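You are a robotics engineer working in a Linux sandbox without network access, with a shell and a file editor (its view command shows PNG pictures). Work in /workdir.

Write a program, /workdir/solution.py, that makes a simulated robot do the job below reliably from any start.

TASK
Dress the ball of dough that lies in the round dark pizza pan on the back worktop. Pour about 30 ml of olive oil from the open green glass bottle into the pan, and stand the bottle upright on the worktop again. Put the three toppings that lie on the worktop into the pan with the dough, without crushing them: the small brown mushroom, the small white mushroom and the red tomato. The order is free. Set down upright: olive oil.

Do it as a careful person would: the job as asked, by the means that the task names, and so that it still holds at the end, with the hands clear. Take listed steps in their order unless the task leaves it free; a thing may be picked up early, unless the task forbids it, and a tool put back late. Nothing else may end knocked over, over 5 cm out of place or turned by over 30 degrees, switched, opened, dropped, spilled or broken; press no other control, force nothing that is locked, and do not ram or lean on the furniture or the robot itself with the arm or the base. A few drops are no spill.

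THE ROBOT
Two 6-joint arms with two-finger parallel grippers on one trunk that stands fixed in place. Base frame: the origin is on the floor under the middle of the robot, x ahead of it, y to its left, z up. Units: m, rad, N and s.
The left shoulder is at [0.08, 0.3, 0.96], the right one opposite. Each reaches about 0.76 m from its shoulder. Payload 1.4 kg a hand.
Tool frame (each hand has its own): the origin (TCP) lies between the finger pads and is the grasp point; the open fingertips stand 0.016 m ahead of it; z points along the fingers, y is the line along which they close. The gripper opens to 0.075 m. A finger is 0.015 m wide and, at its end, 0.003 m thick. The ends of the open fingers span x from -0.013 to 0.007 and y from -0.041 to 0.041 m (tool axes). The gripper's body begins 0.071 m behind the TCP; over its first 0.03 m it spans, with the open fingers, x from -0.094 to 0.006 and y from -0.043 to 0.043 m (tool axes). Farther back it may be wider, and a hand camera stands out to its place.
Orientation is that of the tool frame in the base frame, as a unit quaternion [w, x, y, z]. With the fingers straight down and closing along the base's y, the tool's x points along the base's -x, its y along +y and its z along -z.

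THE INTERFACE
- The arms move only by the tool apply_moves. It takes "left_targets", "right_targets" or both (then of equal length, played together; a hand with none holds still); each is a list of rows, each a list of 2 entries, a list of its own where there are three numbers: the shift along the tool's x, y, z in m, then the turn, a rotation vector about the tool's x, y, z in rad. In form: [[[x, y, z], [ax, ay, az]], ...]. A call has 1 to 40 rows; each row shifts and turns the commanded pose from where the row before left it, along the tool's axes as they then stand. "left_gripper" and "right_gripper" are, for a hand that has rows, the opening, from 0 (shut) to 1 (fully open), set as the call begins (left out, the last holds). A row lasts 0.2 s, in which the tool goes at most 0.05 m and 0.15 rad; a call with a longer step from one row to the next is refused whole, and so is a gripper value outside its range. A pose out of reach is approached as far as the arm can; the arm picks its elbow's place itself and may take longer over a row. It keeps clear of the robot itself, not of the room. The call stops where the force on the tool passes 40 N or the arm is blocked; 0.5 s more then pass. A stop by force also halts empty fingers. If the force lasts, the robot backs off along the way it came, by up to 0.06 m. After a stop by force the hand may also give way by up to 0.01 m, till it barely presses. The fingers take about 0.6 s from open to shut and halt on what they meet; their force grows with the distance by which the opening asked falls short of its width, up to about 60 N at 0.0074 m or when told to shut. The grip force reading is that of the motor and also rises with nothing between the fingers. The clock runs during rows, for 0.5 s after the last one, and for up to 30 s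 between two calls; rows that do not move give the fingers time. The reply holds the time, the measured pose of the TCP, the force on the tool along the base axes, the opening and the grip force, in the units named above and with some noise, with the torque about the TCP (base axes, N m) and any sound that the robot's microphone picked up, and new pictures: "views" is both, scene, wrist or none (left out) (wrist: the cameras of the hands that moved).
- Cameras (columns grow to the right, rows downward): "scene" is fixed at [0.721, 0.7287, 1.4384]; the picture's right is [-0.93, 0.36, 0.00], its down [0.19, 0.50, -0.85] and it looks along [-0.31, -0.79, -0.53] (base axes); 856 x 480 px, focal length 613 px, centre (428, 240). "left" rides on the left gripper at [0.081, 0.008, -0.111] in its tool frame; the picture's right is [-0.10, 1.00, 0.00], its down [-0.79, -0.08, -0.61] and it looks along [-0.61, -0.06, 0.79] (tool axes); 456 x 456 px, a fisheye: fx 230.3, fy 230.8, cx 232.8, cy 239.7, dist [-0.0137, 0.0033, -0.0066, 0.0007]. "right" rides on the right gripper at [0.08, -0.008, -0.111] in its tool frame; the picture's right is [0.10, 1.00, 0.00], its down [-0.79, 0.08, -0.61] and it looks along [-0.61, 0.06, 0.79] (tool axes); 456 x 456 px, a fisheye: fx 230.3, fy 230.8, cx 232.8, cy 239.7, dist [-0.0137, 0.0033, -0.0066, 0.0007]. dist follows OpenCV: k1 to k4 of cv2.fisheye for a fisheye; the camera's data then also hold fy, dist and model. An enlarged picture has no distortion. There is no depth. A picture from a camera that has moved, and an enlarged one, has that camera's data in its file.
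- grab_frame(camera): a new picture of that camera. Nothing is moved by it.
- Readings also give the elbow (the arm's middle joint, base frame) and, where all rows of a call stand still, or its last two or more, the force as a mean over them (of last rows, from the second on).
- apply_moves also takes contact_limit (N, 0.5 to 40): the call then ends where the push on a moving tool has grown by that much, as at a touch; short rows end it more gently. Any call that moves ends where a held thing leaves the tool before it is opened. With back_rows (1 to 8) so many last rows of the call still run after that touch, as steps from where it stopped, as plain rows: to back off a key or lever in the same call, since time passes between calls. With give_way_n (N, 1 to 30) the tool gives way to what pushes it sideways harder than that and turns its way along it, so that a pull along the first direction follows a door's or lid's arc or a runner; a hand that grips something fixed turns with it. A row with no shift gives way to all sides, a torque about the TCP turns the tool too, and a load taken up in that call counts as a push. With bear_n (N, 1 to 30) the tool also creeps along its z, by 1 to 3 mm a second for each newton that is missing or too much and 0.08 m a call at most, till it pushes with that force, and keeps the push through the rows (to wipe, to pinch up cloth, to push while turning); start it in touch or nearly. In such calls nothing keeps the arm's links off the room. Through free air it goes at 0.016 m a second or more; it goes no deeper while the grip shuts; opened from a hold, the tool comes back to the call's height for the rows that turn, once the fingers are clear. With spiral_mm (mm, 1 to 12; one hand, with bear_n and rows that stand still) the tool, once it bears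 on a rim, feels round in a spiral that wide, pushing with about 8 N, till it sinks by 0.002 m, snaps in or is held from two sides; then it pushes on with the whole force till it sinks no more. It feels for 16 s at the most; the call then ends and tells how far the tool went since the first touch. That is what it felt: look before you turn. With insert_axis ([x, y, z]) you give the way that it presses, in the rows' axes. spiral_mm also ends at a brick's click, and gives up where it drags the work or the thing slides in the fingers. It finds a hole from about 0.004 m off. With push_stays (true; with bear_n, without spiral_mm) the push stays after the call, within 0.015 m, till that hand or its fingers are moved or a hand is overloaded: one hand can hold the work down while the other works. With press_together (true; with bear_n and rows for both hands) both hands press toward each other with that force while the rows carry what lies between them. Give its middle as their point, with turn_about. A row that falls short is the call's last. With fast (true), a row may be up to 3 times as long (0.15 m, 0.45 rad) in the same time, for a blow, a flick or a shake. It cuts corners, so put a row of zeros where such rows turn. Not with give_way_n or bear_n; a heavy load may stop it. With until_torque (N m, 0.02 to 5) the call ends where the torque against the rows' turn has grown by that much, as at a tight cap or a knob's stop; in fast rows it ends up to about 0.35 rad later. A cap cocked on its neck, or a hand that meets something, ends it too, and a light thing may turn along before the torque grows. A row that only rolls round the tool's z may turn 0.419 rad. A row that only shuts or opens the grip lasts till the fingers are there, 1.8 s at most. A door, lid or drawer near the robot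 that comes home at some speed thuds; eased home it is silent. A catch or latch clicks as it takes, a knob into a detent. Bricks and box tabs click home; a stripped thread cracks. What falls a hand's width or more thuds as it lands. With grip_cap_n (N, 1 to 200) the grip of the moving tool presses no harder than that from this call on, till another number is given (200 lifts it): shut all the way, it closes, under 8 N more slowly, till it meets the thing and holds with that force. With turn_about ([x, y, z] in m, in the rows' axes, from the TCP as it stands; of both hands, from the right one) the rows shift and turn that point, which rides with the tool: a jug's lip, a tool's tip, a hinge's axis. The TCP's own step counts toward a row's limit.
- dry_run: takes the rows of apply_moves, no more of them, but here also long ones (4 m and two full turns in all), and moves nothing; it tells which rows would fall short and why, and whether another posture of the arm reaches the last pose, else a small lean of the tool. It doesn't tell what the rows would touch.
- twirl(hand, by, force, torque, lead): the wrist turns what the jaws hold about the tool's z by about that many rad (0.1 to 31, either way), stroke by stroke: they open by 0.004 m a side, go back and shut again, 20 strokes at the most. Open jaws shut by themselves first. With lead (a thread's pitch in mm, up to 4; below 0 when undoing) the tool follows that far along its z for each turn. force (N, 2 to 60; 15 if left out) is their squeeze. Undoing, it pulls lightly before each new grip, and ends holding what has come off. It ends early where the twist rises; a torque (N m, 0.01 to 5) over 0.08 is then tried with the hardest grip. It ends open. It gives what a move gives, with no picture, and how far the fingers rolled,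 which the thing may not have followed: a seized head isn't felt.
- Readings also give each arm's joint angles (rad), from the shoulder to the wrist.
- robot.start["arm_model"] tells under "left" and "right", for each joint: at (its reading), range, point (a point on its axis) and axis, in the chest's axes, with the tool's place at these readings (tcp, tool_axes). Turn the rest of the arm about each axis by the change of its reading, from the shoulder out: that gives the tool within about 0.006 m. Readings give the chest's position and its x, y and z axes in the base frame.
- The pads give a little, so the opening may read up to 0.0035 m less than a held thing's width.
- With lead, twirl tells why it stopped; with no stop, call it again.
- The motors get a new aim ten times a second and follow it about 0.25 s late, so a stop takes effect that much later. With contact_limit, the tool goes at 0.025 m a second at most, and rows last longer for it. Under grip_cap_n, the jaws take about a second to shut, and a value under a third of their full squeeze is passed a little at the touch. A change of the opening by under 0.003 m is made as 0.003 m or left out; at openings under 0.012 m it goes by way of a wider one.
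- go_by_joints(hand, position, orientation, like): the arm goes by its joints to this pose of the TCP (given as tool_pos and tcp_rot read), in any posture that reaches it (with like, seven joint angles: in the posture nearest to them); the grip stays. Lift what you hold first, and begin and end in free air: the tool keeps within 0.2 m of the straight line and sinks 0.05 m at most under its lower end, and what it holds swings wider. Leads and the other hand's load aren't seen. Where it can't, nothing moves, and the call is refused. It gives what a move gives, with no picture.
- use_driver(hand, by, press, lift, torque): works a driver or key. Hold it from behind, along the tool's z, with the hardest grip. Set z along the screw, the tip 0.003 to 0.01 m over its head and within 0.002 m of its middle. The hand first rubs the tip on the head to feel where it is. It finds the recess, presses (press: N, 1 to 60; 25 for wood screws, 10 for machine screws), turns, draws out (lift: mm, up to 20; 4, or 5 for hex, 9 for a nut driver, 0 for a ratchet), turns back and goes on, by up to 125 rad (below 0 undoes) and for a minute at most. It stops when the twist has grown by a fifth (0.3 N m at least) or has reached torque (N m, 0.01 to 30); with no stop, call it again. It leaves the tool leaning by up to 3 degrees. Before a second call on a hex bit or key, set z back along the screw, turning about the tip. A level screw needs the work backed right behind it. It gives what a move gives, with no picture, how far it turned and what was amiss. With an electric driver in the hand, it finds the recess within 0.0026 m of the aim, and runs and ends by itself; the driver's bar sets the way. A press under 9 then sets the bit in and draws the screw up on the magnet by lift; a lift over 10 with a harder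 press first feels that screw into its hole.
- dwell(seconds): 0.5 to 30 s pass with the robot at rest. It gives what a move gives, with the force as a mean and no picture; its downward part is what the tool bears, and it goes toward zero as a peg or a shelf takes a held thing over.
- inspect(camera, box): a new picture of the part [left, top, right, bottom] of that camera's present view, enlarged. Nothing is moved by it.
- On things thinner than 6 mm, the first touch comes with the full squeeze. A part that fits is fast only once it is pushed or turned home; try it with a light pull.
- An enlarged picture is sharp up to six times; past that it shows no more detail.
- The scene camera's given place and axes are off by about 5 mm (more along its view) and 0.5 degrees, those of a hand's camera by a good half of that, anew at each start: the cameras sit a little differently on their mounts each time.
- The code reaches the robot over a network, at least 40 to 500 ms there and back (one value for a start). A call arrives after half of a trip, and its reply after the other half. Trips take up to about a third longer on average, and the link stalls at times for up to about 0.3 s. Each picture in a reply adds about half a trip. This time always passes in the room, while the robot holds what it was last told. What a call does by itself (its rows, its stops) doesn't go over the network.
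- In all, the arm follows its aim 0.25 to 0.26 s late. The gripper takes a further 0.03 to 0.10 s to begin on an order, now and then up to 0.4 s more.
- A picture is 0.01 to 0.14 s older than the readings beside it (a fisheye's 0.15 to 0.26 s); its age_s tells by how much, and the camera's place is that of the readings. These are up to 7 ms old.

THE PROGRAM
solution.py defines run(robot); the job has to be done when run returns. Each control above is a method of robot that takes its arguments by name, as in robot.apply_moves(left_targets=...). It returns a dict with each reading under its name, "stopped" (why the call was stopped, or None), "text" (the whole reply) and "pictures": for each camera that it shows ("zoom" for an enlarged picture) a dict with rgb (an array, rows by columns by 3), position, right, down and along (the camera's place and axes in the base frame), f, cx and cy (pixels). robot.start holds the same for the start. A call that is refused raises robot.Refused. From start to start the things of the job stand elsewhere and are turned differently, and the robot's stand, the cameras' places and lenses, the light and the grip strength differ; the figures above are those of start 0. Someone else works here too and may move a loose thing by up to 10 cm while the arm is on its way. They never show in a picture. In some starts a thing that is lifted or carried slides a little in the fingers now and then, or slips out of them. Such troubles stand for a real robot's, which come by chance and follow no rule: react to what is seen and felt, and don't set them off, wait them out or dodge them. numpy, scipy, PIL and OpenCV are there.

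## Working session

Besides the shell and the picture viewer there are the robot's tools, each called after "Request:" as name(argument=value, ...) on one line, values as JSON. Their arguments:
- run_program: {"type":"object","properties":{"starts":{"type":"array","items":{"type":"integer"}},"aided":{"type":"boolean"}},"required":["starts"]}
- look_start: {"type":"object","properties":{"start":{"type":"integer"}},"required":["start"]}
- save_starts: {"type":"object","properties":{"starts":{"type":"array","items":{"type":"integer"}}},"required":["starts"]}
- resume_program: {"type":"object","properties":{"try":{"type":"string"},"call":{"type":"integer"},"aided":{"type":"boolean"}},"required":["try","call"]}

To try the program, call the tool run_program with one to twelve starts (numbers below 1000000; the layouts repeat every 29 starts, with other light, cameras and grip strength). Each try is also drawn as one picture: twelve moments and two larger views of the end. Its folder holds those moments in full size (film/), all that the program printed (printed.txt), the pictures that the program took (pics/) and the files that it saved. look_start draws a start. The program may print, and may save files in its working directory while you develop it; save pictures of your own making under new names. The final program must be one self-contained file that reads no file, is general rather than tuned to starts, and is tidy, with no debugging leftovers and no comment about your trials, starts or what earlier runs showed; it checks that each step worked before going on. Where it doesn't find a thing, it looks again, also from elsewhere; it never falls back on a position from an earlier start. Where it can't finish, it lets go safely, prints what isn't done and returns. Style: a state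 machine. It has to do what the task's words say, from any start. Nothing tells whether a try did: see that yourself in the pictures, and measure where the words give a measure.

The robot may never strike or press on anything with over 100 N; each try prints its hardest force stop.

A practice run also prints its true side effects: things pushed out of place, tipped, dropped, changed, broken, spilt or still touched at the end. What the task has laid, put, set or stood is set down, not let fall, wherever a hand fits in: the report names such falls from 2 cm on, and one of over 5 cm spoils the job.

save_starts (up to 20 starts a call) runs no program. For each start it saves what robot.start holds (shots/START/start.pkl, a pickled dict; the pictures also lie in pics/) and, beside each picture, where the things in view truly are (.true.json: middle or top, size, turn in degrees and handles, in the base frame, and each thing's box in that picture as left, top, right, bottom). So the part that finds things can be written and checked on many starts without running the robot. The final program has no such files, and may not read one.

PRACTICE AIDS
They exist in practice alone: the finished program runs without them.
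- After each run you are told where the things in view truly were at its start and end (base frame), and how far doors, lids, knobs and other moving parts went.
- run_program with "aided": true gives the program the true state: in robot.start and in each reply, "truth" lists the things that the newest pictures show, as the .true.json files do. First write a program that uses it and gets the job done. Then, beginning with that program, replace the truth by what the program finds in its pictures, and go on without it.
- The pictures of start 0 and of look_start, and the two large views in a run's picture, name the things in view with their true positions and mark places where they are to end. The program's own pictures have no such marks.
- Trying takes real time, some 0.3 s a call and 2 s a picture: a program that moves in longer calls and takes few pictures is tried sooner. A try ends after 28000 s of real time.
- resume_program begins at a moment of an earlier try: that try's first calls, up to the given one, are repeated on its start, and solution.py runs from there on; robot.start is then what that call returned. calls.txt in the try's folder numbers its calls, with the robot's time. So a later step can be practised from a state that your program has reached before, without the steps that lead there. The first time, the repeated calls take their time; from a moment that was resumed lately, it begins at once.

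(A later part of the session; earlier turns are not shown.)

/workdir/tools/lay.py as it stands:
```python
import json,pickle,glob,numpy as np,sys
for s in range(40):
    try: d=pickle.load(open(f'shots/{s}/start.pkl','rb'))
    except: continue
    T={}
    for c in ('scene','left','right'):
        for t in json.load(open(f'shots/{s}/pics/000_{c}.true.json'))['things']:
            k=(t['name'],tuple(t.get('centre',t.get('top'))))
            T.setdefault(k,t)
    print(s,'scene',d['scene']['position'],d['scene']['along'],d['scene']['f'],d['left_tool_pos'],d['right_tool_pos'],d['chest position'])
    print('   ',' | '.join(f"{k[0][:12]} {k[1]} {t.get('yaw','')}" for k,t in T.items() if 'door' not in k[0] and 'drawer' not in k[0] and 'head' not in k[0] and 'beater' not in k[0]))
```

```bash
cd /workdir && sed -i "s/d\['scene'\]/d['pictures']['scene']/g" tools/lay.py && python3 tools/lay.py
```

```text
0 scene [0.721  0.7287 1.4384] [-0.3067 -0.7895 -0.5317] 612.6 [0.3962, 0.3036, 0.8856] [0.398, -0.3003, 0.8848] [0.0001, -0.0002, 0.9599]
    olive oil bo (0.586, 0.326, 0.919) 132.0 | pizza pan (0.67, 0.0, 0.831) -90.0 | back counter (0.748, -0.305, 0.82) -90.0 | mushroom (0.478, 0.275, 0.842) -149.0 | mushroom (0.469, -0.258, 0.842) 11.0 | tomato (0.638, -0.349, 0.846) 178.0 | lid (0.7, 0.4, 0.828) -90.0 | pepper mill (0.773, 0.241, 0.871) -90.0 | dough ball (0.67, 0.0, 0.844)  | mixer bowl (0.68, 0.617, 0.936) -90.0
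1 scene [ 0.5738 -0.7853  1.4754] [-0.1098  0.8008 -0.5887] 521.0 [0.307, 0.2997, 0.8848] [0.3974, -0.3005, 0.8844] [-0.0001, -0.0002, 0.9598]
    olive oil bo (0.515, 0.298, 0.919) -30.0 | pizza pan (0.57, 0.0, 0.831) -90.0 | back counter (0.648, -0.305, 0.82) -90.0 | mushroom (0.377, 0.205, 0.842) -88.0 | mushroom (0.537, -0.291, 0.842) -98.0 | tomato (0.668, -0.317, 0.846) -20.0 | lid (0.6, 0.4, 0.828) -90.0 | dough ball (0.57, 0.0, 0.844)  | pepper mill (0.673, 0.241, 0.871) -90.0 | mixer bowl (0.58, 0.617, 0.936) -90.0
2 scene [ 0.6899 -0.5259  1.7187] [-0.125   0.5403 -0.8321] 476.3 [0.3944, 0.3031, 0.8902] [0.3978, -0.3029, 0.8847] [0.0001, -0.0001, 0.96]
    olive oil bo (0.641, 0.248, 0.919) -116.0 | pizza pan (0.67, 0.0, 0.831) -90.0 | back counter (0.748, -0.305, 0.82) -90.0 | mushroom (0.504, 0.272, 0.842) 157.0 | mushroom (0.49, -0.307, 0.842) -89.0 | tomato (0.61, -0.322, 0.846) 177.0 | lid (0.7, 0.4, 0.828) -90.0 | pepper mill (0.773, 0.241, 0.871) -90.0 | dough ball (0.67, 0.0, 0.844)  | mixer bowl (0.68, 0.617, 0.936) -90.0
3 scene [0.8708 0.8    1.5184] [-0.4087 -0.733  -0.5438] 659.4 [0.3239, 0.5394, 0.8875] [0.3943, -0.2996, 0.8837] [0.0001, 0.0001, 0.96]
    olive oil bo (0.568, 0.371, 0.919) 144.0 | pizza pan (0.62, 0.0, 0.831) -90.0 | back counter (0.698, -0.305, 0.82) -90.0 | mushroom (0.492, 0.262, 0.842) 75.0 | mushroom (0.486, -0.262, 0.842) -57.0 | tomato (0.614, -0.272, 0.846) 91.0 | mixer bowl (0.63, 0.617, 0.936) -90.0 | lid (0.65, 0.4, 0.828) -90.0 | dough ball (0.62, 0.0, 0.844)  | stand mixer (0.7, 0.635, 0.932) -90.0
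4 scene [0.7811 0.8329 1.5242] [-0.3854 -0.7378 -0.5542] 659.4 [0.3072, 0.552, 0.8881] [0.3989, -0.3033, 0.8846] [-0.0, 0.0, 0.96]
    olive oil bo (0.494, 0.416, 0.919) 118.0 | pizza pan (0.57, 0.05, 0.831) -90.0 | back counter (0.648, -0.255, 0.82) -90.0 | mushroom (0.423, 0.292, 0.842) -155.0 | mushroom (0.489, -0.274, 0.842) -33.0 | tomato (0.598, -0.274, 0.846) 73.0 | mixer bowl (0.58, 0.667, 0.936) -90.0 | lid (0.6, 0.45, 0.828) -90.0 | dough ball (0.57, 0.05, 0.844)  | stand mixer (0.65, 0.685, 0.932) -90.0 | pepper mill (0.673, 0.291, 0.871) -90.0
5 scene [ 0.3395 -0.6751  1.5516] [ 0.2471  0.6936 -0.6766] 521.5 [0.399, 0.2973, 0.886] [0.3986, -0.3026, 0.8847] [-0.0, -0.0, 0.9599]
    olive oil bo (0.633, 0.208, 0.919) 162.0 | pizza pan (0.62, -0.05, 0.831) -90.0 | back counter (0.698, -0.355, 0.82) -90.0 | mushroom (0.522, 0.222, 0.842) -60.0 | mushroom (0.46, -0.322, 0.842) 64.0 | tomato (0.741, -0.292, 0.846) 11.0 | lid (0.65, 0.35, 0.828) -90.0 | dough ball (0.62, -0.05, 0.844)  | pepper mill (0.723, 0.191, 0.871) -90.0 | mixer bowl (0.63, 0.567, 0.936) -90.0 | caper jar (0.807, 0.34, 0.886) -140.0 | lid (0.807, 0.34, 0.949) -140.0
6 scene [ 0.6532 -0.6369  1.6263] [-0.2061  0.598  -0.7746] 440.5 [0.3984, 0.2994, 0.8862] [0.3934, -0.3003, 0.8843] [0.0001, 0.0, 0.96]
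    olive oil bo (0.54, 0.258, 0.919) -109.0 | pizza pan (0.62, -0.05, 0.831) -90.0 | back counter (0.698, -0.355, 0.82) -90.0 | mushroom (0.436, 0.178, 0.842) -92.0 | mushroom (0.491, -0.285, 0.842) -94.0 | tomato (0.599, -0.381, 0.846) -81.0 | lid (0.65, 0.35, 0.828) -90.0 | dough ball (0.62, -0.05, 0.844)  | pepper mill (0.723, 0.191, 0.871) -90.0 | mixer bowl (0.63, 0.567, 0.936) -90.0 | caper jar (0.807, 0.34, 0.886) -140.0 | lid (0.807, 0.34, 0.949) -140.0
7 scene [0.4514 0.8176 1.5889] [ 0.0203 -0.7719 -0.6354] 553.4 [0.3223, 0.5425, 0.8887] [0.3965, -0.3028, 0.8842] [-0.0, 0.0, 0.96]
    olive oil bo (0.575, 0.337, 0.919) 5.0 | pizza pan (0.57, 0.0, 0.831) -90.0 | back counter (0.648, -0.305, 0.82) -90.0 | mushroom (0.462, 0.342, 0.842) -117.0 | mushroom (0.375, -0.236, 0.842) -52.0 | tomato (0.53, -0.322, 0.846) 57.0 | mixer bowl (0.58, 0.617, 0.936) -90.0 | lid (0.6, 0.4, 0.828) -90.0 | dough ball (0.57, 0.0, 0.844)  | stand mixer (0.65, 0.635, 0.932) -90.0
8 scene [0.8852 0.6088 1.52  ] [-0.3788 -0.681  -0.6266] 632.5 [0.3974, 0.3031, 0.8851] [0.3989, -0.3015, 0.8847] [-0.0001, 0.0001, 0.96]
    olive oil bo (0.65, 0.222, 0.919) -150.0 | pizza pan (0.67, 0.0, 0.831) -90.0 | back counter (0.748, -0.305, 0.82) -90.0 | mushroom (0.525, 0.286, 0.842) -83.0 | mushroom (0.487, -0.275, 0.842) 132.0 | tomato (0.67, -0.277, 0.846) -67.0 | lid (0.7, 0.4, 0.828) -90.0 | pepper mill (0.773, 0.241, 0.871) -90.0 | dough ball (0.67, 0.0, 0.844)  | mixer bowl (0.68, 0.617, 0.936) -90.0
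9 scene [ 0.2295 -0.5548  1.7175] [ 0.1885  0.5438 -0.8178] 501.4 [0.3981, 0.3029, 0.886] [0.3978, -0.2993, 0.8845] [0.0002, -0.0002, 0.9598]
    olive oil bo (0.556, 0.193, 0.919) 179.0 | pizza pan (0.57, -0.05, 0.831) -90.0 | back counter (0.648, -0.355, 0.82) -90.0 | mushroom (0.404, 0.243, 0.842) 143.0 | mushroom (0.433, -0.38, 0.842) -172.0 | tomato (0.54, -0.345, 0.846) 137.0 | lid (0.6, 0.35, 0.828) -90.0 | pepper mill (0.673, 0.191, 0.871) -90.0 | dough ball (0.57, -0.05, 0.844)  | mixer bowl (0.58, 0.567, 0.936) -90.0 | caper jar (0.757, 0.34, 0.886) -140.0 | lid (0.757, 0.34, 0.949) -140.0
10 scene [0.2554 0.6098 1.6305] [ 0.2699 -0.6421 -0.7175] 545.2 [0.3997, 0.2999, 0.885] [0.3981, -0.3, 0.8844] [0.0001, 0.0001, 0.9598]
    olive oil bo (0.578, 0.312, 0.919) 9.0 | pizza pan (0.52, 0.0, 0.831) -90.0 | back counter (0.598, -0.305, 0.82) -90.0 | mushroom (0.395, 0.236, 0.842) -155.0 | mushroom (0.349, -0.26, 0.842) -26.0 | tomato (0.637, -0.242, 0.846) 5.0 | lid (0.55, 0.4, 0.828) -90.0 | pepper mill (0.623, 0.241, 0.871) -90.0 | caper jar (0.707, 0.39, 0.886) -140.0 | dough ball (0.52, 0.0, 0.844)  | lid (0.707, 0.39, 0.949) -140.0 | mixer bowl (0.53, 0.617, 0.936) -90.0 | stand mixer (0.6, 0.635, 0.932) -90.0 | stand mixer  (0.685, 0.562, 1.108) 
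11 scene [ 0.1878 -0.4959  1.7383] [ 0.3772  0.4976 -0.7811] 521.8 [0.3334, 0.5305, 0.8873] [0.3977, -0.2997, 0.8845] [0.0001, 0.0, 0.96]
    olive oil bo (0.628, 0.352, 0.919) 133.0 | pizza pan (0.67, 0.0, 0.831) -90.0 | back counter (0.748, -0.305, 0.82) -90.0 | mushroom (0.483, 0.28, 0.842) -74.0 | mushroom (0.566, -0.349, 0.842) 62.0 | tomato (0.731, -0.354, 0.846) -77.0 | mixer bowl (0.68, 0.617, 0.936) -90.0 | lid (0.7, 0.4, 0.828) -90.0 | dough ball (0.67, 0.0, 0.844) 
12 scene [0.6002 1.1245 1.7785] [-0.0909 -0.8094 -0.5801] 659.4 [0.3335, 0.529, 0.8875] [0.3973, -0.3028, 0.8844] [-0.0001, 0.0, 0.96]
    olive oil bo (0.551, 0.36, 0.919) -58.0 | pizza pan (0.62, 0.0, 0.831) -90.0 | back counter (0.698, -0.305, 0.82) -90.0 | mushroom (0.6, 0.23, 0.842) 63.0 | mushroom (0.517, -0.307, 0.842) -126.0 | tomato (0.637, -0.344, 0.846) 88.0 | mixer bowl (0.63, 0.617, 0.936) -90.0 | lid (0.65, 0.4, 0.828) -90.0 | dough ball (0.62, 0.0, 0.844)  | stand mixer (0.7, 0.635, 0.932) -90.0
13 scene [0.1023 0.9786 1.7144] [ 0.3172 -0.7357 -0.5984] 659.4 [0.3927, 0.3, 0.8903] [0.3968, -0.3006, 0.8848] [0.0001, 0.0001, 0.96]
    olive oil bo (0.598, 0.311, 0.919) 152.0 | pizza pan (0.62, 0.05, 0.831) -90.0 | back counter (0.698, -0.255, 0.82) -90.0 | mushroom (0.444, 0.354, 0.842) 137.0 | mushroom (0.551, -0.231, 0.842) 172.0 | tomato (0.667, -0.294, 0.846) 135.0 | lid (0.65, 0.45, 0.828) -90.0 | pepper mill (0.723, 0.291, 0.871) -90.0 | dough ball (0.62, 0.05, 0.844)  | caper jar (0.807, 0.44, 0.886) -140.0 | lid (0.807, 0.44, 0.949) -140.0
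14 scene [0.673  0.6982 1.5363] [-0.3095 -0.6662 -0.6786] 553.8 [0.3979, 0.2991, 0.8864] [0.3973, -0.2998, 0.8854] [-0.0001, -0.0001, 0.9601]
    olive oil bo (0.59, 0.286, 0.919) 33.0 | pizza pan (0.57, 0.05, 0.831) -90.0 | back counter (0.648, -0.255, 0.82) -90.0 | mushroom (0.468, 0.379, 0.842) 27.0 | mushroom (0.393, -0.246, 0.842) -178.0 | tomato (0.645, -0.209, 0.846) 36.0 | lid (0.6, 0.45, 0.828) -90.0 | pepper mill (0.673, 0.291, 0.871) -90.0 | dough ball (0.57, 0.05, 0.844)  | caper jar (0.757, 0.44, 0.886) -140.0 | lid (0.757, 0.44, 0.949) -140.0 | mixer bowl (0.58, 0.667, 0.936) -90.0
15 scene [-0.0735  1.12    2.207 ] [ 0.2879 -0.6298 -0.7214] 659.4 [0.4989, 0.3018, 0.8885] [0.3978, -0.3018, 0.8845] [0.0, 0.0001, 0.96]
    olive oil bo (0.4, 0.281, 0.919) -84.0 | pizza pan (0.52, 0.05, 0.831) -90.0 | back counter (0.598, -0.255, 0.82) -90.0 | mushroom (0.396, 0.394, 0.842) 167.0 | mushroom (0.434, -0.245, 0.842) 122.0 | tomato (0.651, -0.267, 0.846) -63.0 | pepper mill (0.623, 0.291, 0.871) -90.0 | lid (0.55, 0.45, 0.828) -90.0 | caper jar (0.707, 0.44, 0.886) -140.0 | dough ball (0.52, 0.05, 0.844)  | lid (0.707, 0.44, 0.949) -140.0 | mixer bowl (0.53, 0.667, 0.936) -90.0
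16 scene [0.3525 0.9925 1.7168] [ 0.0297 -0.7909 -0.6112] 659.4 [0.3048, 0.2997, 0.8838] [0.3979, -0.3033, 0.8827] [0.0002, 0.0001, 0.9598]
    olive oil bo (0.498, 0.332, 0.919) -142.0 | pizza pan (0.57, 0.05, 0.831) -90.0 | back counter (0.648, -0.255, 0.82) -90.0 | mushroom (0.407, 0.3, 0.842) 139.0 | mushroom (0.4, -0.186, 0.842) -14.0 | tomato (0.554, -0.295, 0.846) -168.0 | lid (0.6, 0.45, 0.828) -90.0 | dough ball (0.57, 0.05, 0.844)  | pepper mill (0.673, 0.291, 0.871) -90.0
17 scene [ 0.6383 -0.6575  1.5704] [-0.1711  0.6804 -0.7126] 496.5 [0.398, 0.3015, 0.8843] [0.3967, -0.2997, 0.8843] [-0.0001, -0.0, 0.96]
    olive oil bo (0.54, 0.228, 0.919) 56.0 | pizza pan (0.57, -0.05, 0.831) -90.0 | back counter (0.648, -0.355, 0.82) -90.0 | mushroom (0.397, 0.222, 0.842) -27.0 | mushroom (0.429, -0.333, 0.842) -34.0 | tomato (0.592, -0.3, 0.846) -56.0 | lid (0.6, 0.35, 0.828) -90.0 | pepper mill (0.673, 0.191, 0.871) -90.0 | dough ball (0.57, -0.05, 0.844)  | mixer bowl (0.58, 0.567, 0.936) -90.0 | caper jar (0.757, 0.34, 0.886) -140.0 | lid (0.757, 0.34, 0.949) -140.0
18 scene [0.3213 0.8932 1.7918] [ 0.1829 -0.7295 -0.6591] 659.4 [0.3937, 0.3025, 0.8926] [0.3978, -0.3026, 0.8846] [-0.0002, -0.0001, 0.9601]
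    olive oil bo (0.652, 0.316, 0.919) 89.0 | pizza pan (0.57, 0.0, 0.831) -90.0 | back counter (0.648, -0.305, 0.82) -90.0 | mushroom (0.507, 0.233, 0.842) -74.0 | mushroom (0.447, -0.244, 0.842) -173.0 | tomato (0.603, -0.278, 0.846) 153.0 | lid (0.6, 0.4, 0.828) -90.0 | pepper mill (0.673, 0.241, 0.871) -90.0 | dough ball (0.57, 0.0, 0.844)  | caper jar (0.757, 0.39, 0.886) -140.0 | mixer bowl (0.58, 0.617, 0.936) -90.0 | lid (0.757, 0.39, 0.949) -140.0
19 scene [0.3225 0.6261 1.569 ] [ 0.1792 -0.7205 -0.6699] 526.3 [0.3974, 0.3027, 0.885] [0.3989, -0.3033, 0.8849] [0.0001, 0.0001, 0.96]
    olive oil bo (0.539, 0.25, 0.919) -74.0 | pizza pan (0.57, 0.0, 0.831) -90.0 | back counter (0.648, -0.305, 0.82) -90.0 | mushroom (0.4, 0.22, 0.842) -152.0 | mushroom (0.426, -0.27, 0.842) 96.0 | tomato (0.625, -0.325, 0.846) -100.0 | pepper mill (0.673, 0.241, 0.871) -90.0 | dough ball (0.57, 0.0, 0.844)  | caper jar (0.757, 0.39, 0.886) -140.0 | lid (0.757, 0.39, 0.949) -140.0 | mixer bowl (0.58, 0.617, 0.936) -90.0 | stand mixer (0.65, 0.635, 0.932) -90.0
20 scene [0.6915 0.67   1.7345] [-0.2663 -0.5847 -0.7663] 599.0 [0.3116, 0.5556, 0.8882] [0.3997, -0.301, 0.885] [0.0002, 0.0001, 0.96]
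    olive oil bo (0.598, 0.347, 0.919) 100.0 | pizza pan (0.62, 0.05, 0.831) -90.0 | back counter (0.698, -0.255, 0.82) -90.0 | mushroom (0.483, 0.356, 0.842) -131.0 | mushroom (0.439, -0.248, 0.842) -146.0 | tomato (0.651, -0.253, 0.846) 75.0 | mixer bowl (0.63, 0.667, 0.936) -90.0 | dough ball (0.62, 0.05, 0.844) 
21 scene [0.7061 0.6585 1.5365] [-0.3559 -0.6656 -0.6559] 581.9 [0.3054, 0.3, 0.8858] [0.3978, -0.3006, 0.8853] [0.0, 0.0, 0.9599]
    olive oil bo (0.464, 0.22, 0.919) 24.0 | pizza pan (0.57, 0.0, 0.831) -90.0 | back counter (0.648, -0.305, 0.82) -90.0 | mushroom (0.458, 0.325, 0.842) -77.0 | mushroom (0.402, -0.244, 0.842) -133.0 | tomato (0.604, -0.289, 0.846) -84.0 | lid (0.6, 0.4, 0.828) -90.0 | dough ball (0.57, 0.0, 0.844)  | pepper mill (0.673, 0.241, 0.871) -90.0 | mixer bowl (0.58, 0.617, 0.936) -90.0
22 scene [ 0.1187 -0.5502  1.6341] [ 0.3514  0.5931 -0.7244] 523.7 [0.3309, 0.5332, 0.888] [0.3934, -0.3028, 0.8846] [0.0, 0.0001, 0.96]
    olive oil bo (0.462, 0.342, 0.919) 73.0 | pizza pan (0.52, 0.0, 0.831) -90.0 | back counter (0.598, -0.305, 0.82) -90.0 | mushroom (0.421, 0.248, 0.842) 73.0 | mushroom (0.395, -0.296, 0.842) 7.0 | tomato (0.575, -0.302, 0.846) 128.0 | mixer bowl (0.53, 0.617, 0.936) -90.0 | lid (0.55, 0.4, 0.828) -90.0 | stand mixer (0.6, 0.635, 0.932) -90.0 | dough ball (0.52, 0.0, 0.844)  | caper jar (0.707, 0.39, 0.886) -140.0 | lid (0.707, 0.39, 0.949) -140.0
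23 scene [-0.3503 -0.8471  2.1744] [ 0.4711  0.5131 -0.7175] 659.4 [0.3059, 0.3001, 0.8853] [0.3993, -0.2994, 0.8846] [-0.0001, -0.0, 0.96]
    olive oil bo (0.532, 0.287, 0.919) 154.0 | pizza pan (0.52, 0.0, 0.831) -90.0 | back counter (0.598, -0.305, 0.82) -90.0 | mushroom (0.403, 0.246, 0.842) 137.0 | mushroom (0.437, -0.344, 0.842) -33.0 | tomato (0.582, -0.337, 0.846) 88.0 | lid (0.55, 0.4, 0.828) -90.0 | pepper mill (0.623, 0.241, 0.871) -90.0 | dough ball (0.52, 0.0, 0.844)  | mixer bowl (0.53, 0.617, 0.936) -90.0 | caper jar (0.707, 0.39, 0.886) -140.0 | lid (0.707, 0.39, 0.949) -140.0
24 scene [ 0.0311 -0.5959  1.9726] [ 0.3315  0.472  -0.8169] 659.4 [0.3972, 0.2979, 0.8857] [0.3983, -0.2999, 0.8847] [-0.0001, -0.0001, 0.96]
    olive oil bo (0.572, 0.175, 0.919) 163.0 | pizza pan (0.57, -0.05, 0.831) -90.0 | back counter (0.648, -0.355, 0.82) -90.0 | mushroom (0.437, 0.228, 0.842) 60.0 | mushroom (0.421, -0.319, 0.842) 72.0 | tomato (0.635, -0.28, 0.846) 169.0 | lid (0.6, 0.35, 0.828) -90.0 | pepper mill (0.673, 0.191, 0.871) -90.0 | dough ball (0.57, -0.05, 0.844)  | mixer bowl (0.58, 0.567, 0.936) -90.0 | caper jar (0.757, 0.34, 0.886) -140.0 | lid (0.757, 0.34, 0.949) -140.0
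25 scene [ 0.4577 -0.6184  1.6716] [ 0.1156  0.6304 -0.7676] 456.7 [0.3283, 0.5348, 0.8914] [0.3982, -0.2995, 0.8841] [0.0001, -0.0, 0.96]
    olive oil bo (0.546, 0.355, 0.919) 88.0 | pizza pan (0.62, 0.0, 0.831) -90.0 | back counter (0.698, -0.305, 0.82) -90.0 | mushroom (0.514, 0.265, 0.842) -162.0 | mushroom (0.487, -0.344, 0.842) -54.0 | tomato (0.762, -0.252, 0.846) -174.0 | mixer bowl (0.63, 0.617, 0.936) -90.0 | lid (0.65, 0.4, 0.828) -90.0 | dough ball (0.62, 0.0, 0.844)  | stand mixer (0.7, 0.635, 0.932) -90.0
26 scene [ 0.3858 -1.1893  2.1506] [ 0.0236  0.6969 -0.7167] 659.4 [0.4981, 0.3021, 0.8885] [0.398, -0.3029, 0.8847] [-0.0, -0.0, 0.9601]
    olive oil bo (0.399, 0.255, 0.919) -55.0 | pizza pan (0.52, -0.05, 0.831) -90.0 | back counter (0.598, -0.355, 0.82) -90.0 | mushroom (0.495, 0.222, 0.842) -37.0 | mushroom (0.335, -0.269, 0.842) 34.0 | tomato (0.505, -0.342, 0.846) 1.0 | lid (0.55, 0.35, 0.828) -90.0 | pepper mill (0.623, 0.191, 0.871) -90.0 | caper jar (0.707, 0.34, 0.886) -140.0 | lid (0.707, 0.34, 0.949) -140.0 | mixer bowl (0.53, 0.567, 0.936) -90.0 | dough ball (0.52, -0.05, 0.844)  | stand mixer (0.6, 0.585, 0.932) -90.0 | stand mixer  (0.685, 0.512, 1.108) 
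27 scene [ 0.3616 -0.5967  1.6944] [ 0.1698  0.6021 -0.7801] 506.7 [0.3075, 0.3028, 0.8861] [0.3978, -0.2996, 0.8845] [-0.0001, 0.0, 0.96]
    olive oil bo (0.501, 0.226, 0.919) 4.0 | pizza pan (0.57, 0.0, 0.831) -90.0 | back counter (0.648, -0.305, 0.82) -90.0 | mushroom (0.48, 0.314, 0.842) 94.0 | mushroom (0.458, -0.32, 0.842) -141.0 | tomato (0.674, -0.347, 0.846) 105.0 | lid (0.6, 0.4, 0.828) -90.0 | dough ball (0.57, 0.0, 0.844)  | pepper mill (0.673, 0.241, 0.871) -90.0 | mixer bowl (0.58, 0.617, 0.936) -90.0
28 scene [0.4193 0.7716 1.7087] [ 0.0068 -0.7254 -0.6883] 624.4 [0.3277, 0.5362, 0.8886] [0.3941, -0.2994, 0.8849] [0.0, 0.0001, 0.9602]
    olive oil bo (0.528, 0.327, 0.919) -24.0 | pizza pan (0.52, 0.0, 0.831) -90.0 | back counter (0.598, -0.305, 0.82) -90.0 | mushroom (0.387, 0.268, 0.842) 97.0 | mushroom (0.397, -0.241, 0.842) -154.0 | tomato (0.622, -0.319, 0.846) -50.0 | mixer bowl (0.53, 0.617, 0.936) -90.0 | dough ball (0.52, 0.0, 0.844)  | stand mixer (0.6, 0.635, 0.932) -90.0 | caper jar (0.707, 0.39, 0.886) -140.0 | lid (0.707, 0.39, 0.949) -140.0 | pepper mill (0.623, 0.241, 0.871) -90.0
29 scene [0.7583 0.5839 1.798 ] [-0.3041 -0.5253 -0.7947] 641.3 [0.3298, 0.5338, 0.8877] [0.3978, -0.3023, 0.8848] [0.0001, -0.0001, 0.9602]
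    olive oil bo (0.586, 0.326, 0.919) 132.0 | pizza pan (0.67, 0.0, 0.831) -90.0 | back counter (0.748, -0.305, 0.82) -90.0 | mushroom (0.478, 0.275, 0.842) -149.0 | mushroom (0.469, -0.258, 0.842) 11.0 | tomato (0.638, -0.349, 0.846) 178.0 | mixer bowl (0.68, 0.617, 0.936) -90.0 | lid (0.7, 0.4, 0.828) -90.0 | dough ball (0.67, 0.0, 0.844) 
30 scene [ 0.3117 -0.9825  1.8114] [ 0.1125  0.7541 -0.647 ] 659.4 [0.3069, 0.2996, 0.8846] [0.3973, -0.3004, 0.8844] [0.0, -0.0, 0.9599]
    olive oil bo (0.515, 0.298, 0.919) -30.0 | pizza pan (0.57, 0.0, 0.831) -90.0 | back counter (0.648, -0.305, 0.82) -90.0 | mushroom (0.377, 0.205, 0.842) -88.0 | mushroom (0.537, -0.291, 0.842) -98.0 | tomato (0.668, -0.317, 0.846) -20.0 | lid (0.6, 0.4, 0.828) -90.0 | dough ball (0.57, 0.0, 0.844)  | pepper mill (0.673, 0.241, 0.871) -90.0 | mixer bowl (0.58, 0.617, 0.936) -90.0
31 scene [0.8765 0.6693 1.4328] [-0.3456 -0.7772 -0.5258] 627.8 [0.3939, 0.2994, 0.8888] [0.3979, -0.3029, 0.885] [0.0, 0.0, 0.96]
    olive oil bo (0.641, 0.248, 0.919) -116.0 | pizza pan (0.67, 0.0, 0.831) -90.0 | back counter (0.748, -0.305, 0.82) -90.0 | mushroom (0.504, 0.272, 0.842) 157.0 | mushroom (0.49, -0.307, 0.842) -89.0 | tomato (0.61, -0.322, 0.846) 177.0 | pepper mill (0.773, 0.241, 0.871) -90.0 | dough ball (0.67, 0.0, 0.844)  | mixer bowl (0.68, 0.617, 0.936) -90.0
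32 scene [0.1477 0.7756 2.0377] [ 0.2402 -0.4971 -0.8338] 550.2 [0.3238, 0.5395, 0.8879] [0.394, -0.3008, 0.884] [-0.0001, 0.0001, 0.9601]
    olive oil bo (0.568, 0.371, 0.919) 144.0 | pizza pan (0.62, 0.0, 0.831) -90.0 | back counter (0.698, -0.305, 0.82) -90.0 | mushroom (0.492, 0.262, 0.842) 75.0 | mushroom (0.486, -0.262, 0.842) -57.0 | tomato (0.614, -0.272, 0.846) 91.0 | mixer bowl (0.63, 0.617, 0.936) -90.0 | lid (0.65, 0.4, 0.828) -90.0 | dough ball (0.62, 0.0, 0.844)  | stand mixer (0.7, 0.635, 0.932) -90.0
33 scene [0.3039 0.7472 1.6914] [ 0.1639 -0.6794 -0.7152] 547.0 [0.3078, 0.5517, 0.8871] [0.3992, -0.2995, 0.8843] [-0.0001, 0.0001, 0.9601]
    olive oil bo (0.494, 0.416, 0.919) 118.0 | pizza pan (0.57, 0.05, 0.831) -90.0 | back counter (0.648, -0.255, 0.82) -90.0 | mushroom (0.423, 0.292, 0.842) -155.0 | mushroom (0.489, -0.274, 0.842) -33.0 | tomato (0.598, -0.274, 0.846) 73.0 | mixer bowl (0.58, 0.667, 0.936) -90.0 | lid (0.6, 0.45, 0.828) -90.0 | dough ball (0.57, 0.05, 0.844)  | stand mixer (0.65, 0.685, 0.932) -90.0 | pepper mill (0.673, 0.291, 0.871) -90.0
34 scene [ 0.6365 -0.8705  1.8779] [-0.071   0.6668 -0.7418] 659.4 [0.3989, 0.2974, 0.886] [0.3986, -0.3029, 0.8847] [0.0001, 0.0, 0.9601]
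    olive oil bo (0.633, 0.208, 0.919) 162.0 | pizza pan (0.62, -0.05, 0.831) -90.0 | back counter (0.698, -0.355, 0.82) -90.0 | mushroom (0.522, 0.222, 0.842) -60.0 | mushroom (0.46, -0.322, 0.842) 64.0 | tomato (0.741, -0.292, 0.846) 11.0 | lid (0.65, 0.35, 0.828) -90.0 | dough ball (0.62, -0.05, 0.844)  | pepper mill (0.723, 0.191, 0.871) -90.0 | mixer bowl (0.63, 0.567, 0.936) -90.0 | caper jar (0.807, 0.34, 0.886) -140.0 | lid (0.807, 0.34, 0.949) -140.0
35 scene [ 0.5554 -0.755   1.5127] [-0.0488  0.756  -0.6527] 476.0 [0.3978, 0.2997, 0.8856] [0.3935, -0.3024, 0.8849] [-0.0001, -0.0, 0.96]
    olive oil bo (0.54, 0.258, 0.919) -109.0 | pizza pan (0.62, -0.05, 0.831) -90.0 | back counter (0.698, -0.355, 0.82) -90.0 | mushroom (0.436, 0.178, 0.842) -92.0 | mushroom (0.491, -0.285, 0.842) -94.0 | tomato (0.599, -0.381, 0.846) -81.0 | lid (0.65, 0.35, 0.828) -90.0 | pepper mill (0.723, 0.191, 0.871) -90.0 | dough ball (0.62, -0.05, 0.844)  | mixer bowl (0.63, 0.567, 0.936) -90.0 | caper jar (0.807, 0.34, 0.886) -140.0 | lid (0.807, 0.34, 0.949) -140.0
36 scene [0.4382 0.6695 1.7385] [ 0.0385 -0.6328 -0.7734] 506.8 [0.3224, 0.5426, 0.8887] [0.3964, -0.3005, 0.8845] [-0.0001, 0.0, 0.9599]
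    olive oil bo (0.575, 0.337, 0.919) 5.0 | pizza pan (0.57, 0.0, 0.831) -90.0 | back counter (0.648, -0.305, 0.82) -90.0 | mushroom (0.462, 0.342, 0.842) -117.0 | mushroom (0.375, -0.236, 0.842) -52.0 | tomato (0.53, -0.322, 0.846) 57.0 | mixer bowl (0.58, 0.617, 0.936) -90.0 | lid (0.6, 0.4, 0.828) -90.0 | dough ball (0.57, 0.0, 0.844)  | stand mixer (0.65, 0.635, 0.932) -90.0
37 scene [ 0.7227 -0.7439  1.419 ] [-0.1326  0.8262 -0.5475] 549.4 [0.3974, 0.3032, 0.8853] [0.3988, -0.3015, 0.8847] [0.0, 0.0001, 0.9599]
    olive oil bo (0.65, 0.222, 0.919) -150.0 | pizza pan (0.67, 0.0, 0.831) -90.0 | back counter (0.748, -0.305, 0.82) -90.0 | mushroom (0.525, 0.286, 0.842) -83.0 | mushroom (0.487, -0.275, 0.842) 132.0 | tomato (0.67, -0.277, 0.846) -67.0 | lid (0.7, 0.4, 0.828) -90.0 | pepper mill (0.773, 0.241, 0.871) -90.0 | dough ball (0.67, 0.0, 0.844)  | mixer bowl (0.68, 0.617, 0.936) -90.0
38 scene [ 0.6406 -0.7547  1.5307] [-0.2251  0.7257 -0.6501] 511.6 [0.3974, 0.3009, 0.8848] [0.3975, -0.2993, 0.8844] [-0.0, 0.0, 0.96]
    olive oil bo (0.556, 0.193, 0.919) 179.0 | pizza pan (0.57, -0.05, 0.831) -90.0 | back counter (0.648, -0.355, 0.82) -90.0 | mushroom (0.404, 0.243, 0.842) 143.0 | mushroom (0.433, -0.38, 0.842) -172.0 | tomato (0.54, -0.345, 0.846) 137.0 | lid (0.6, 0.35, 0.828) -90.0 | pepper mill (0.673, 0.191, 0.871) -90.0 | dough ball (0.57, -0.05, 0.844)  | mixer bowl (0.58, 0.567, 0.936) -90.0 | caper jar (0.757, 0.34, 0.886) -140.0 | lid (0.757, 0.34, 0.949) -140.0
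39 scene [ 0.4314 -0.6436  1.5645] [ 0.0261  0.7316 -0.6812] 512.6 [0.4, 0.2978, 0.8857] [0.3978, -0.303, 0.8847] [0.0, 0.0, 0.96]
    olive oil bo (0.578, 0.312, 0.919) 9.0 | pizza pan (0.52, 0.0, 0.831) -90.0 | back counter (0.598, -0.305, 0.82) -90.0 | mushroom (0.395, 0.236, 0.842) -155.0 | mushroom (0.349, -0.26, 0.842) -26.0 | tomato (0.637, -0.242, 0.846) 5.0 | lid (0.55, 0.4, 0.828) -90.0 | pepper mill (0.623, 0.241, 0.871) -90.0 | caper jar (0.707, 0.39, 0.886) -140.0 | dough ball (0.52, 0.0, 0.844)  | lid (0.707, 0.39, 0.949) -140.0 | mixer bowl (0.53, 0.617, 0.936) -90.0 | stand mixer (0.6, 0.635, 0.932) -90.0 | stand mixer  (0.685, 0.562, 1.108) 
```

```bash
cd /workdir && mkdir -p view && cat > tools/mont.py <<'E'
import pickle,numpy as np,cv2,sys
def load(s): return pickle.load(open(f'shots/{s}/start.pkl','rb'))
for k in range(4):
    ims=[]
    for s in range(k*6,k*6+6):
        im=load(s)['pictures']['scene']['rgb'].copy()
        cv2.putText(im,str(s),(10,30),0,1,(255,255,0),2)
        ims.append(im)
    m=np.vstack([np.hstack(ims[i:i+2]) for i in (0,2,4)])
    cv2.imwrite(f'view/scenes{k}.png',m[...,::-1])
E
python3 tools/mont.py
```

```text
(no output)
```

View /workdir/view/scenes0.png

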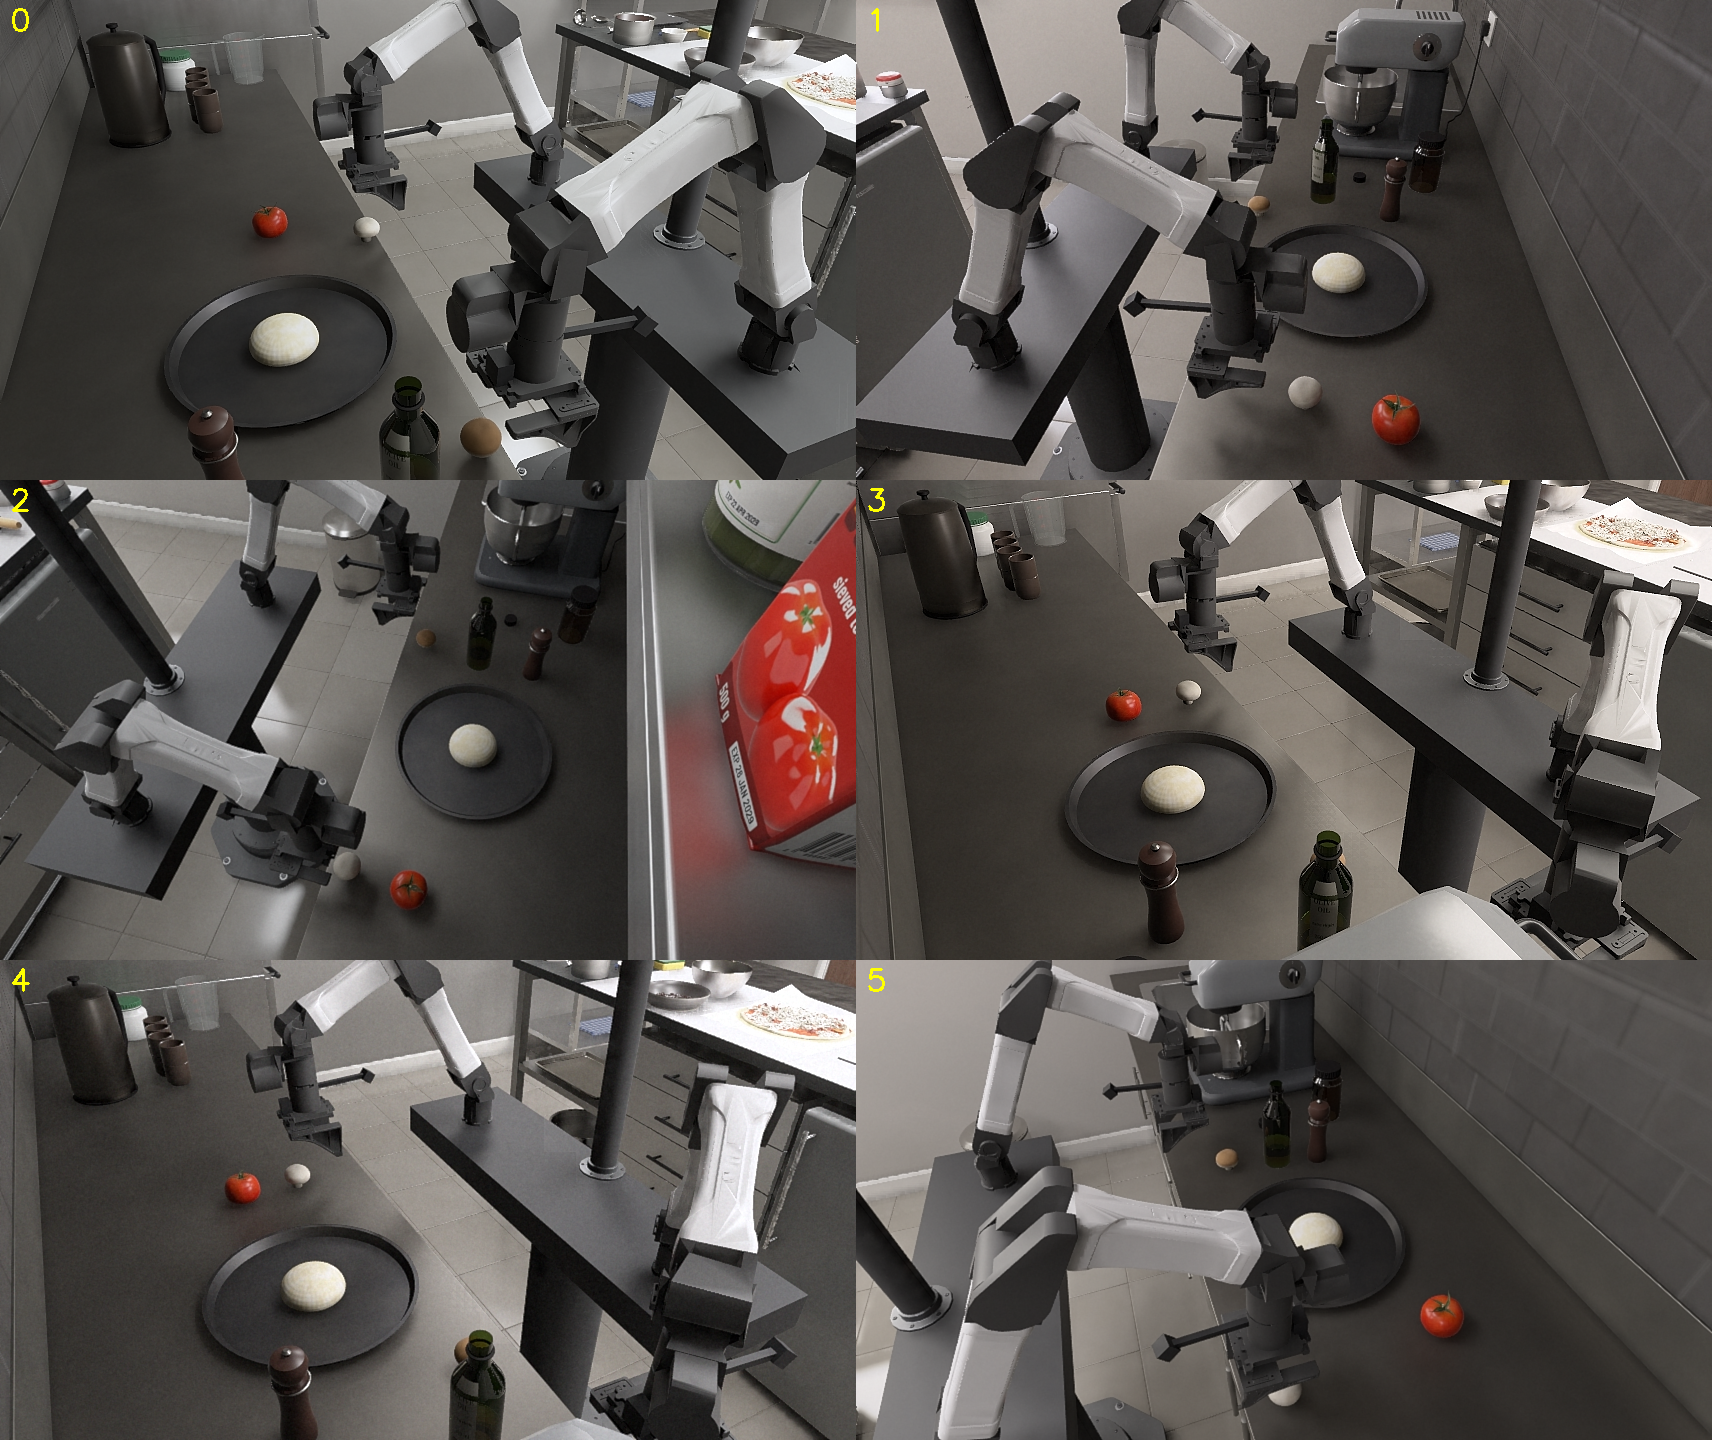

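View /workdir/view/scenes2.png

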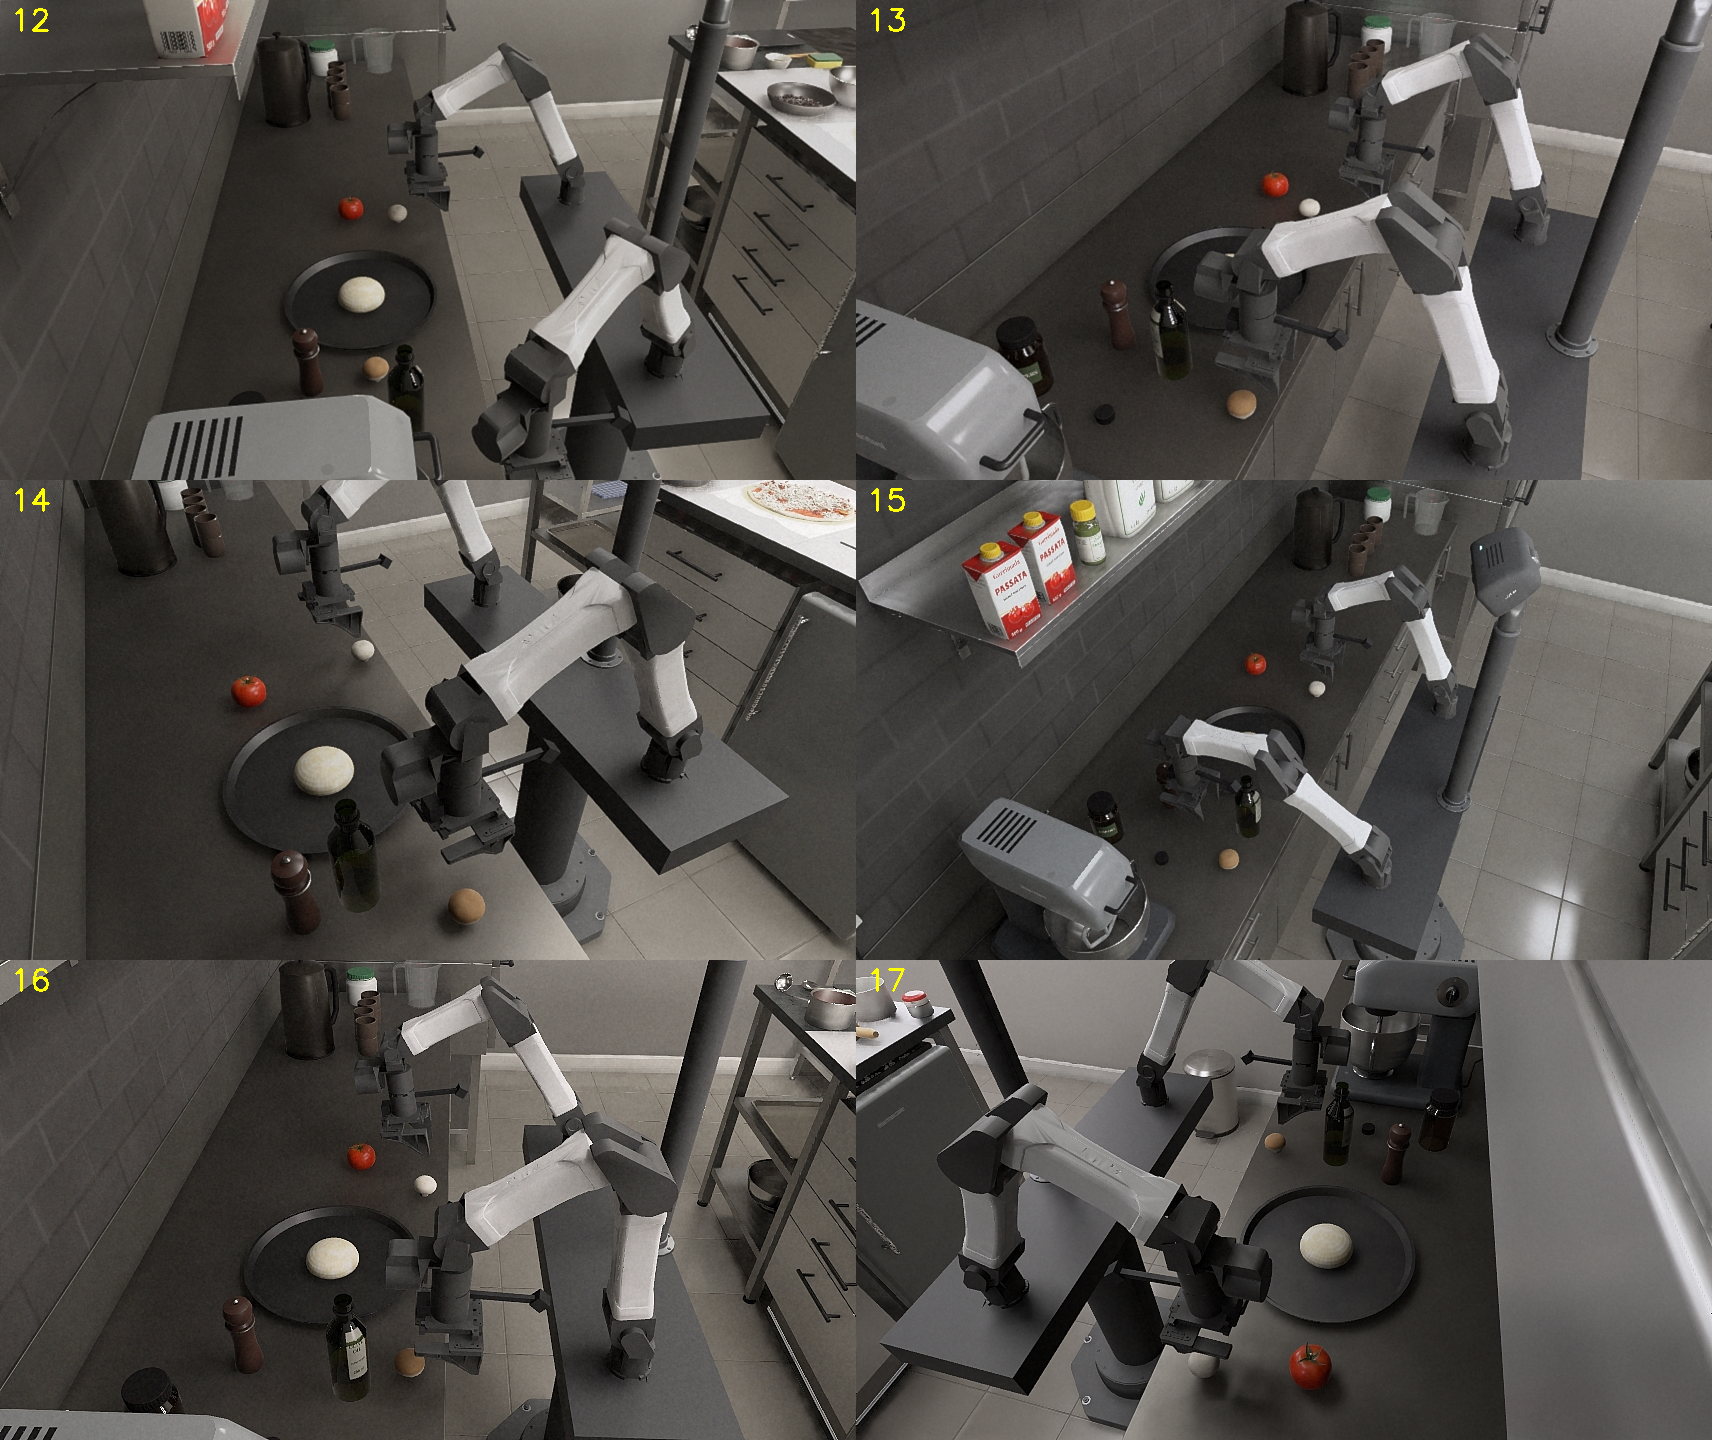

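```bash
cd /workdir && cat > solution.py <<'E'
import pickle, numpy as np
def run(robot):
    print(robot.start.keys())
    print([m for m in dir(robot) if not m.startswith('_')])
    for t in robot.start['truth']: print(t)
    r=robot.inspect(camera='scene',box=[320,120,460,240]); print(r['text']); print({k:(v if k!='rgb' else v.shape) for k,v in r['pictures']['zoom'].items()})
    r=robot.inspect(camera='scene',box=[340,360,500,480]); print(r['text'])
    r=robot.apply_moves(left_targets=[[[0,0,-0.04],[0,0,0]]]*5,right_targets=[[[0,0,-0.04],[0,0,0]]]*5,views='both'); print(r['text']); print(r.keys())
    r=robot.inspect(camera='left',box=[114,114,342,342]); print(r['text']); print({k:(v if k!='rgb' else v.shape) for k,v in r['pictures']['zoom'].items()})
    r=robot.dry_run(left_targets=[[[0,0,0],[0,-1.3,0]],[[0,0,0.5],[0,0,0]]]); print(r)
    r=robot.dwell(seconds=1); print(r['text'])
E
```

```text
(no output)
```

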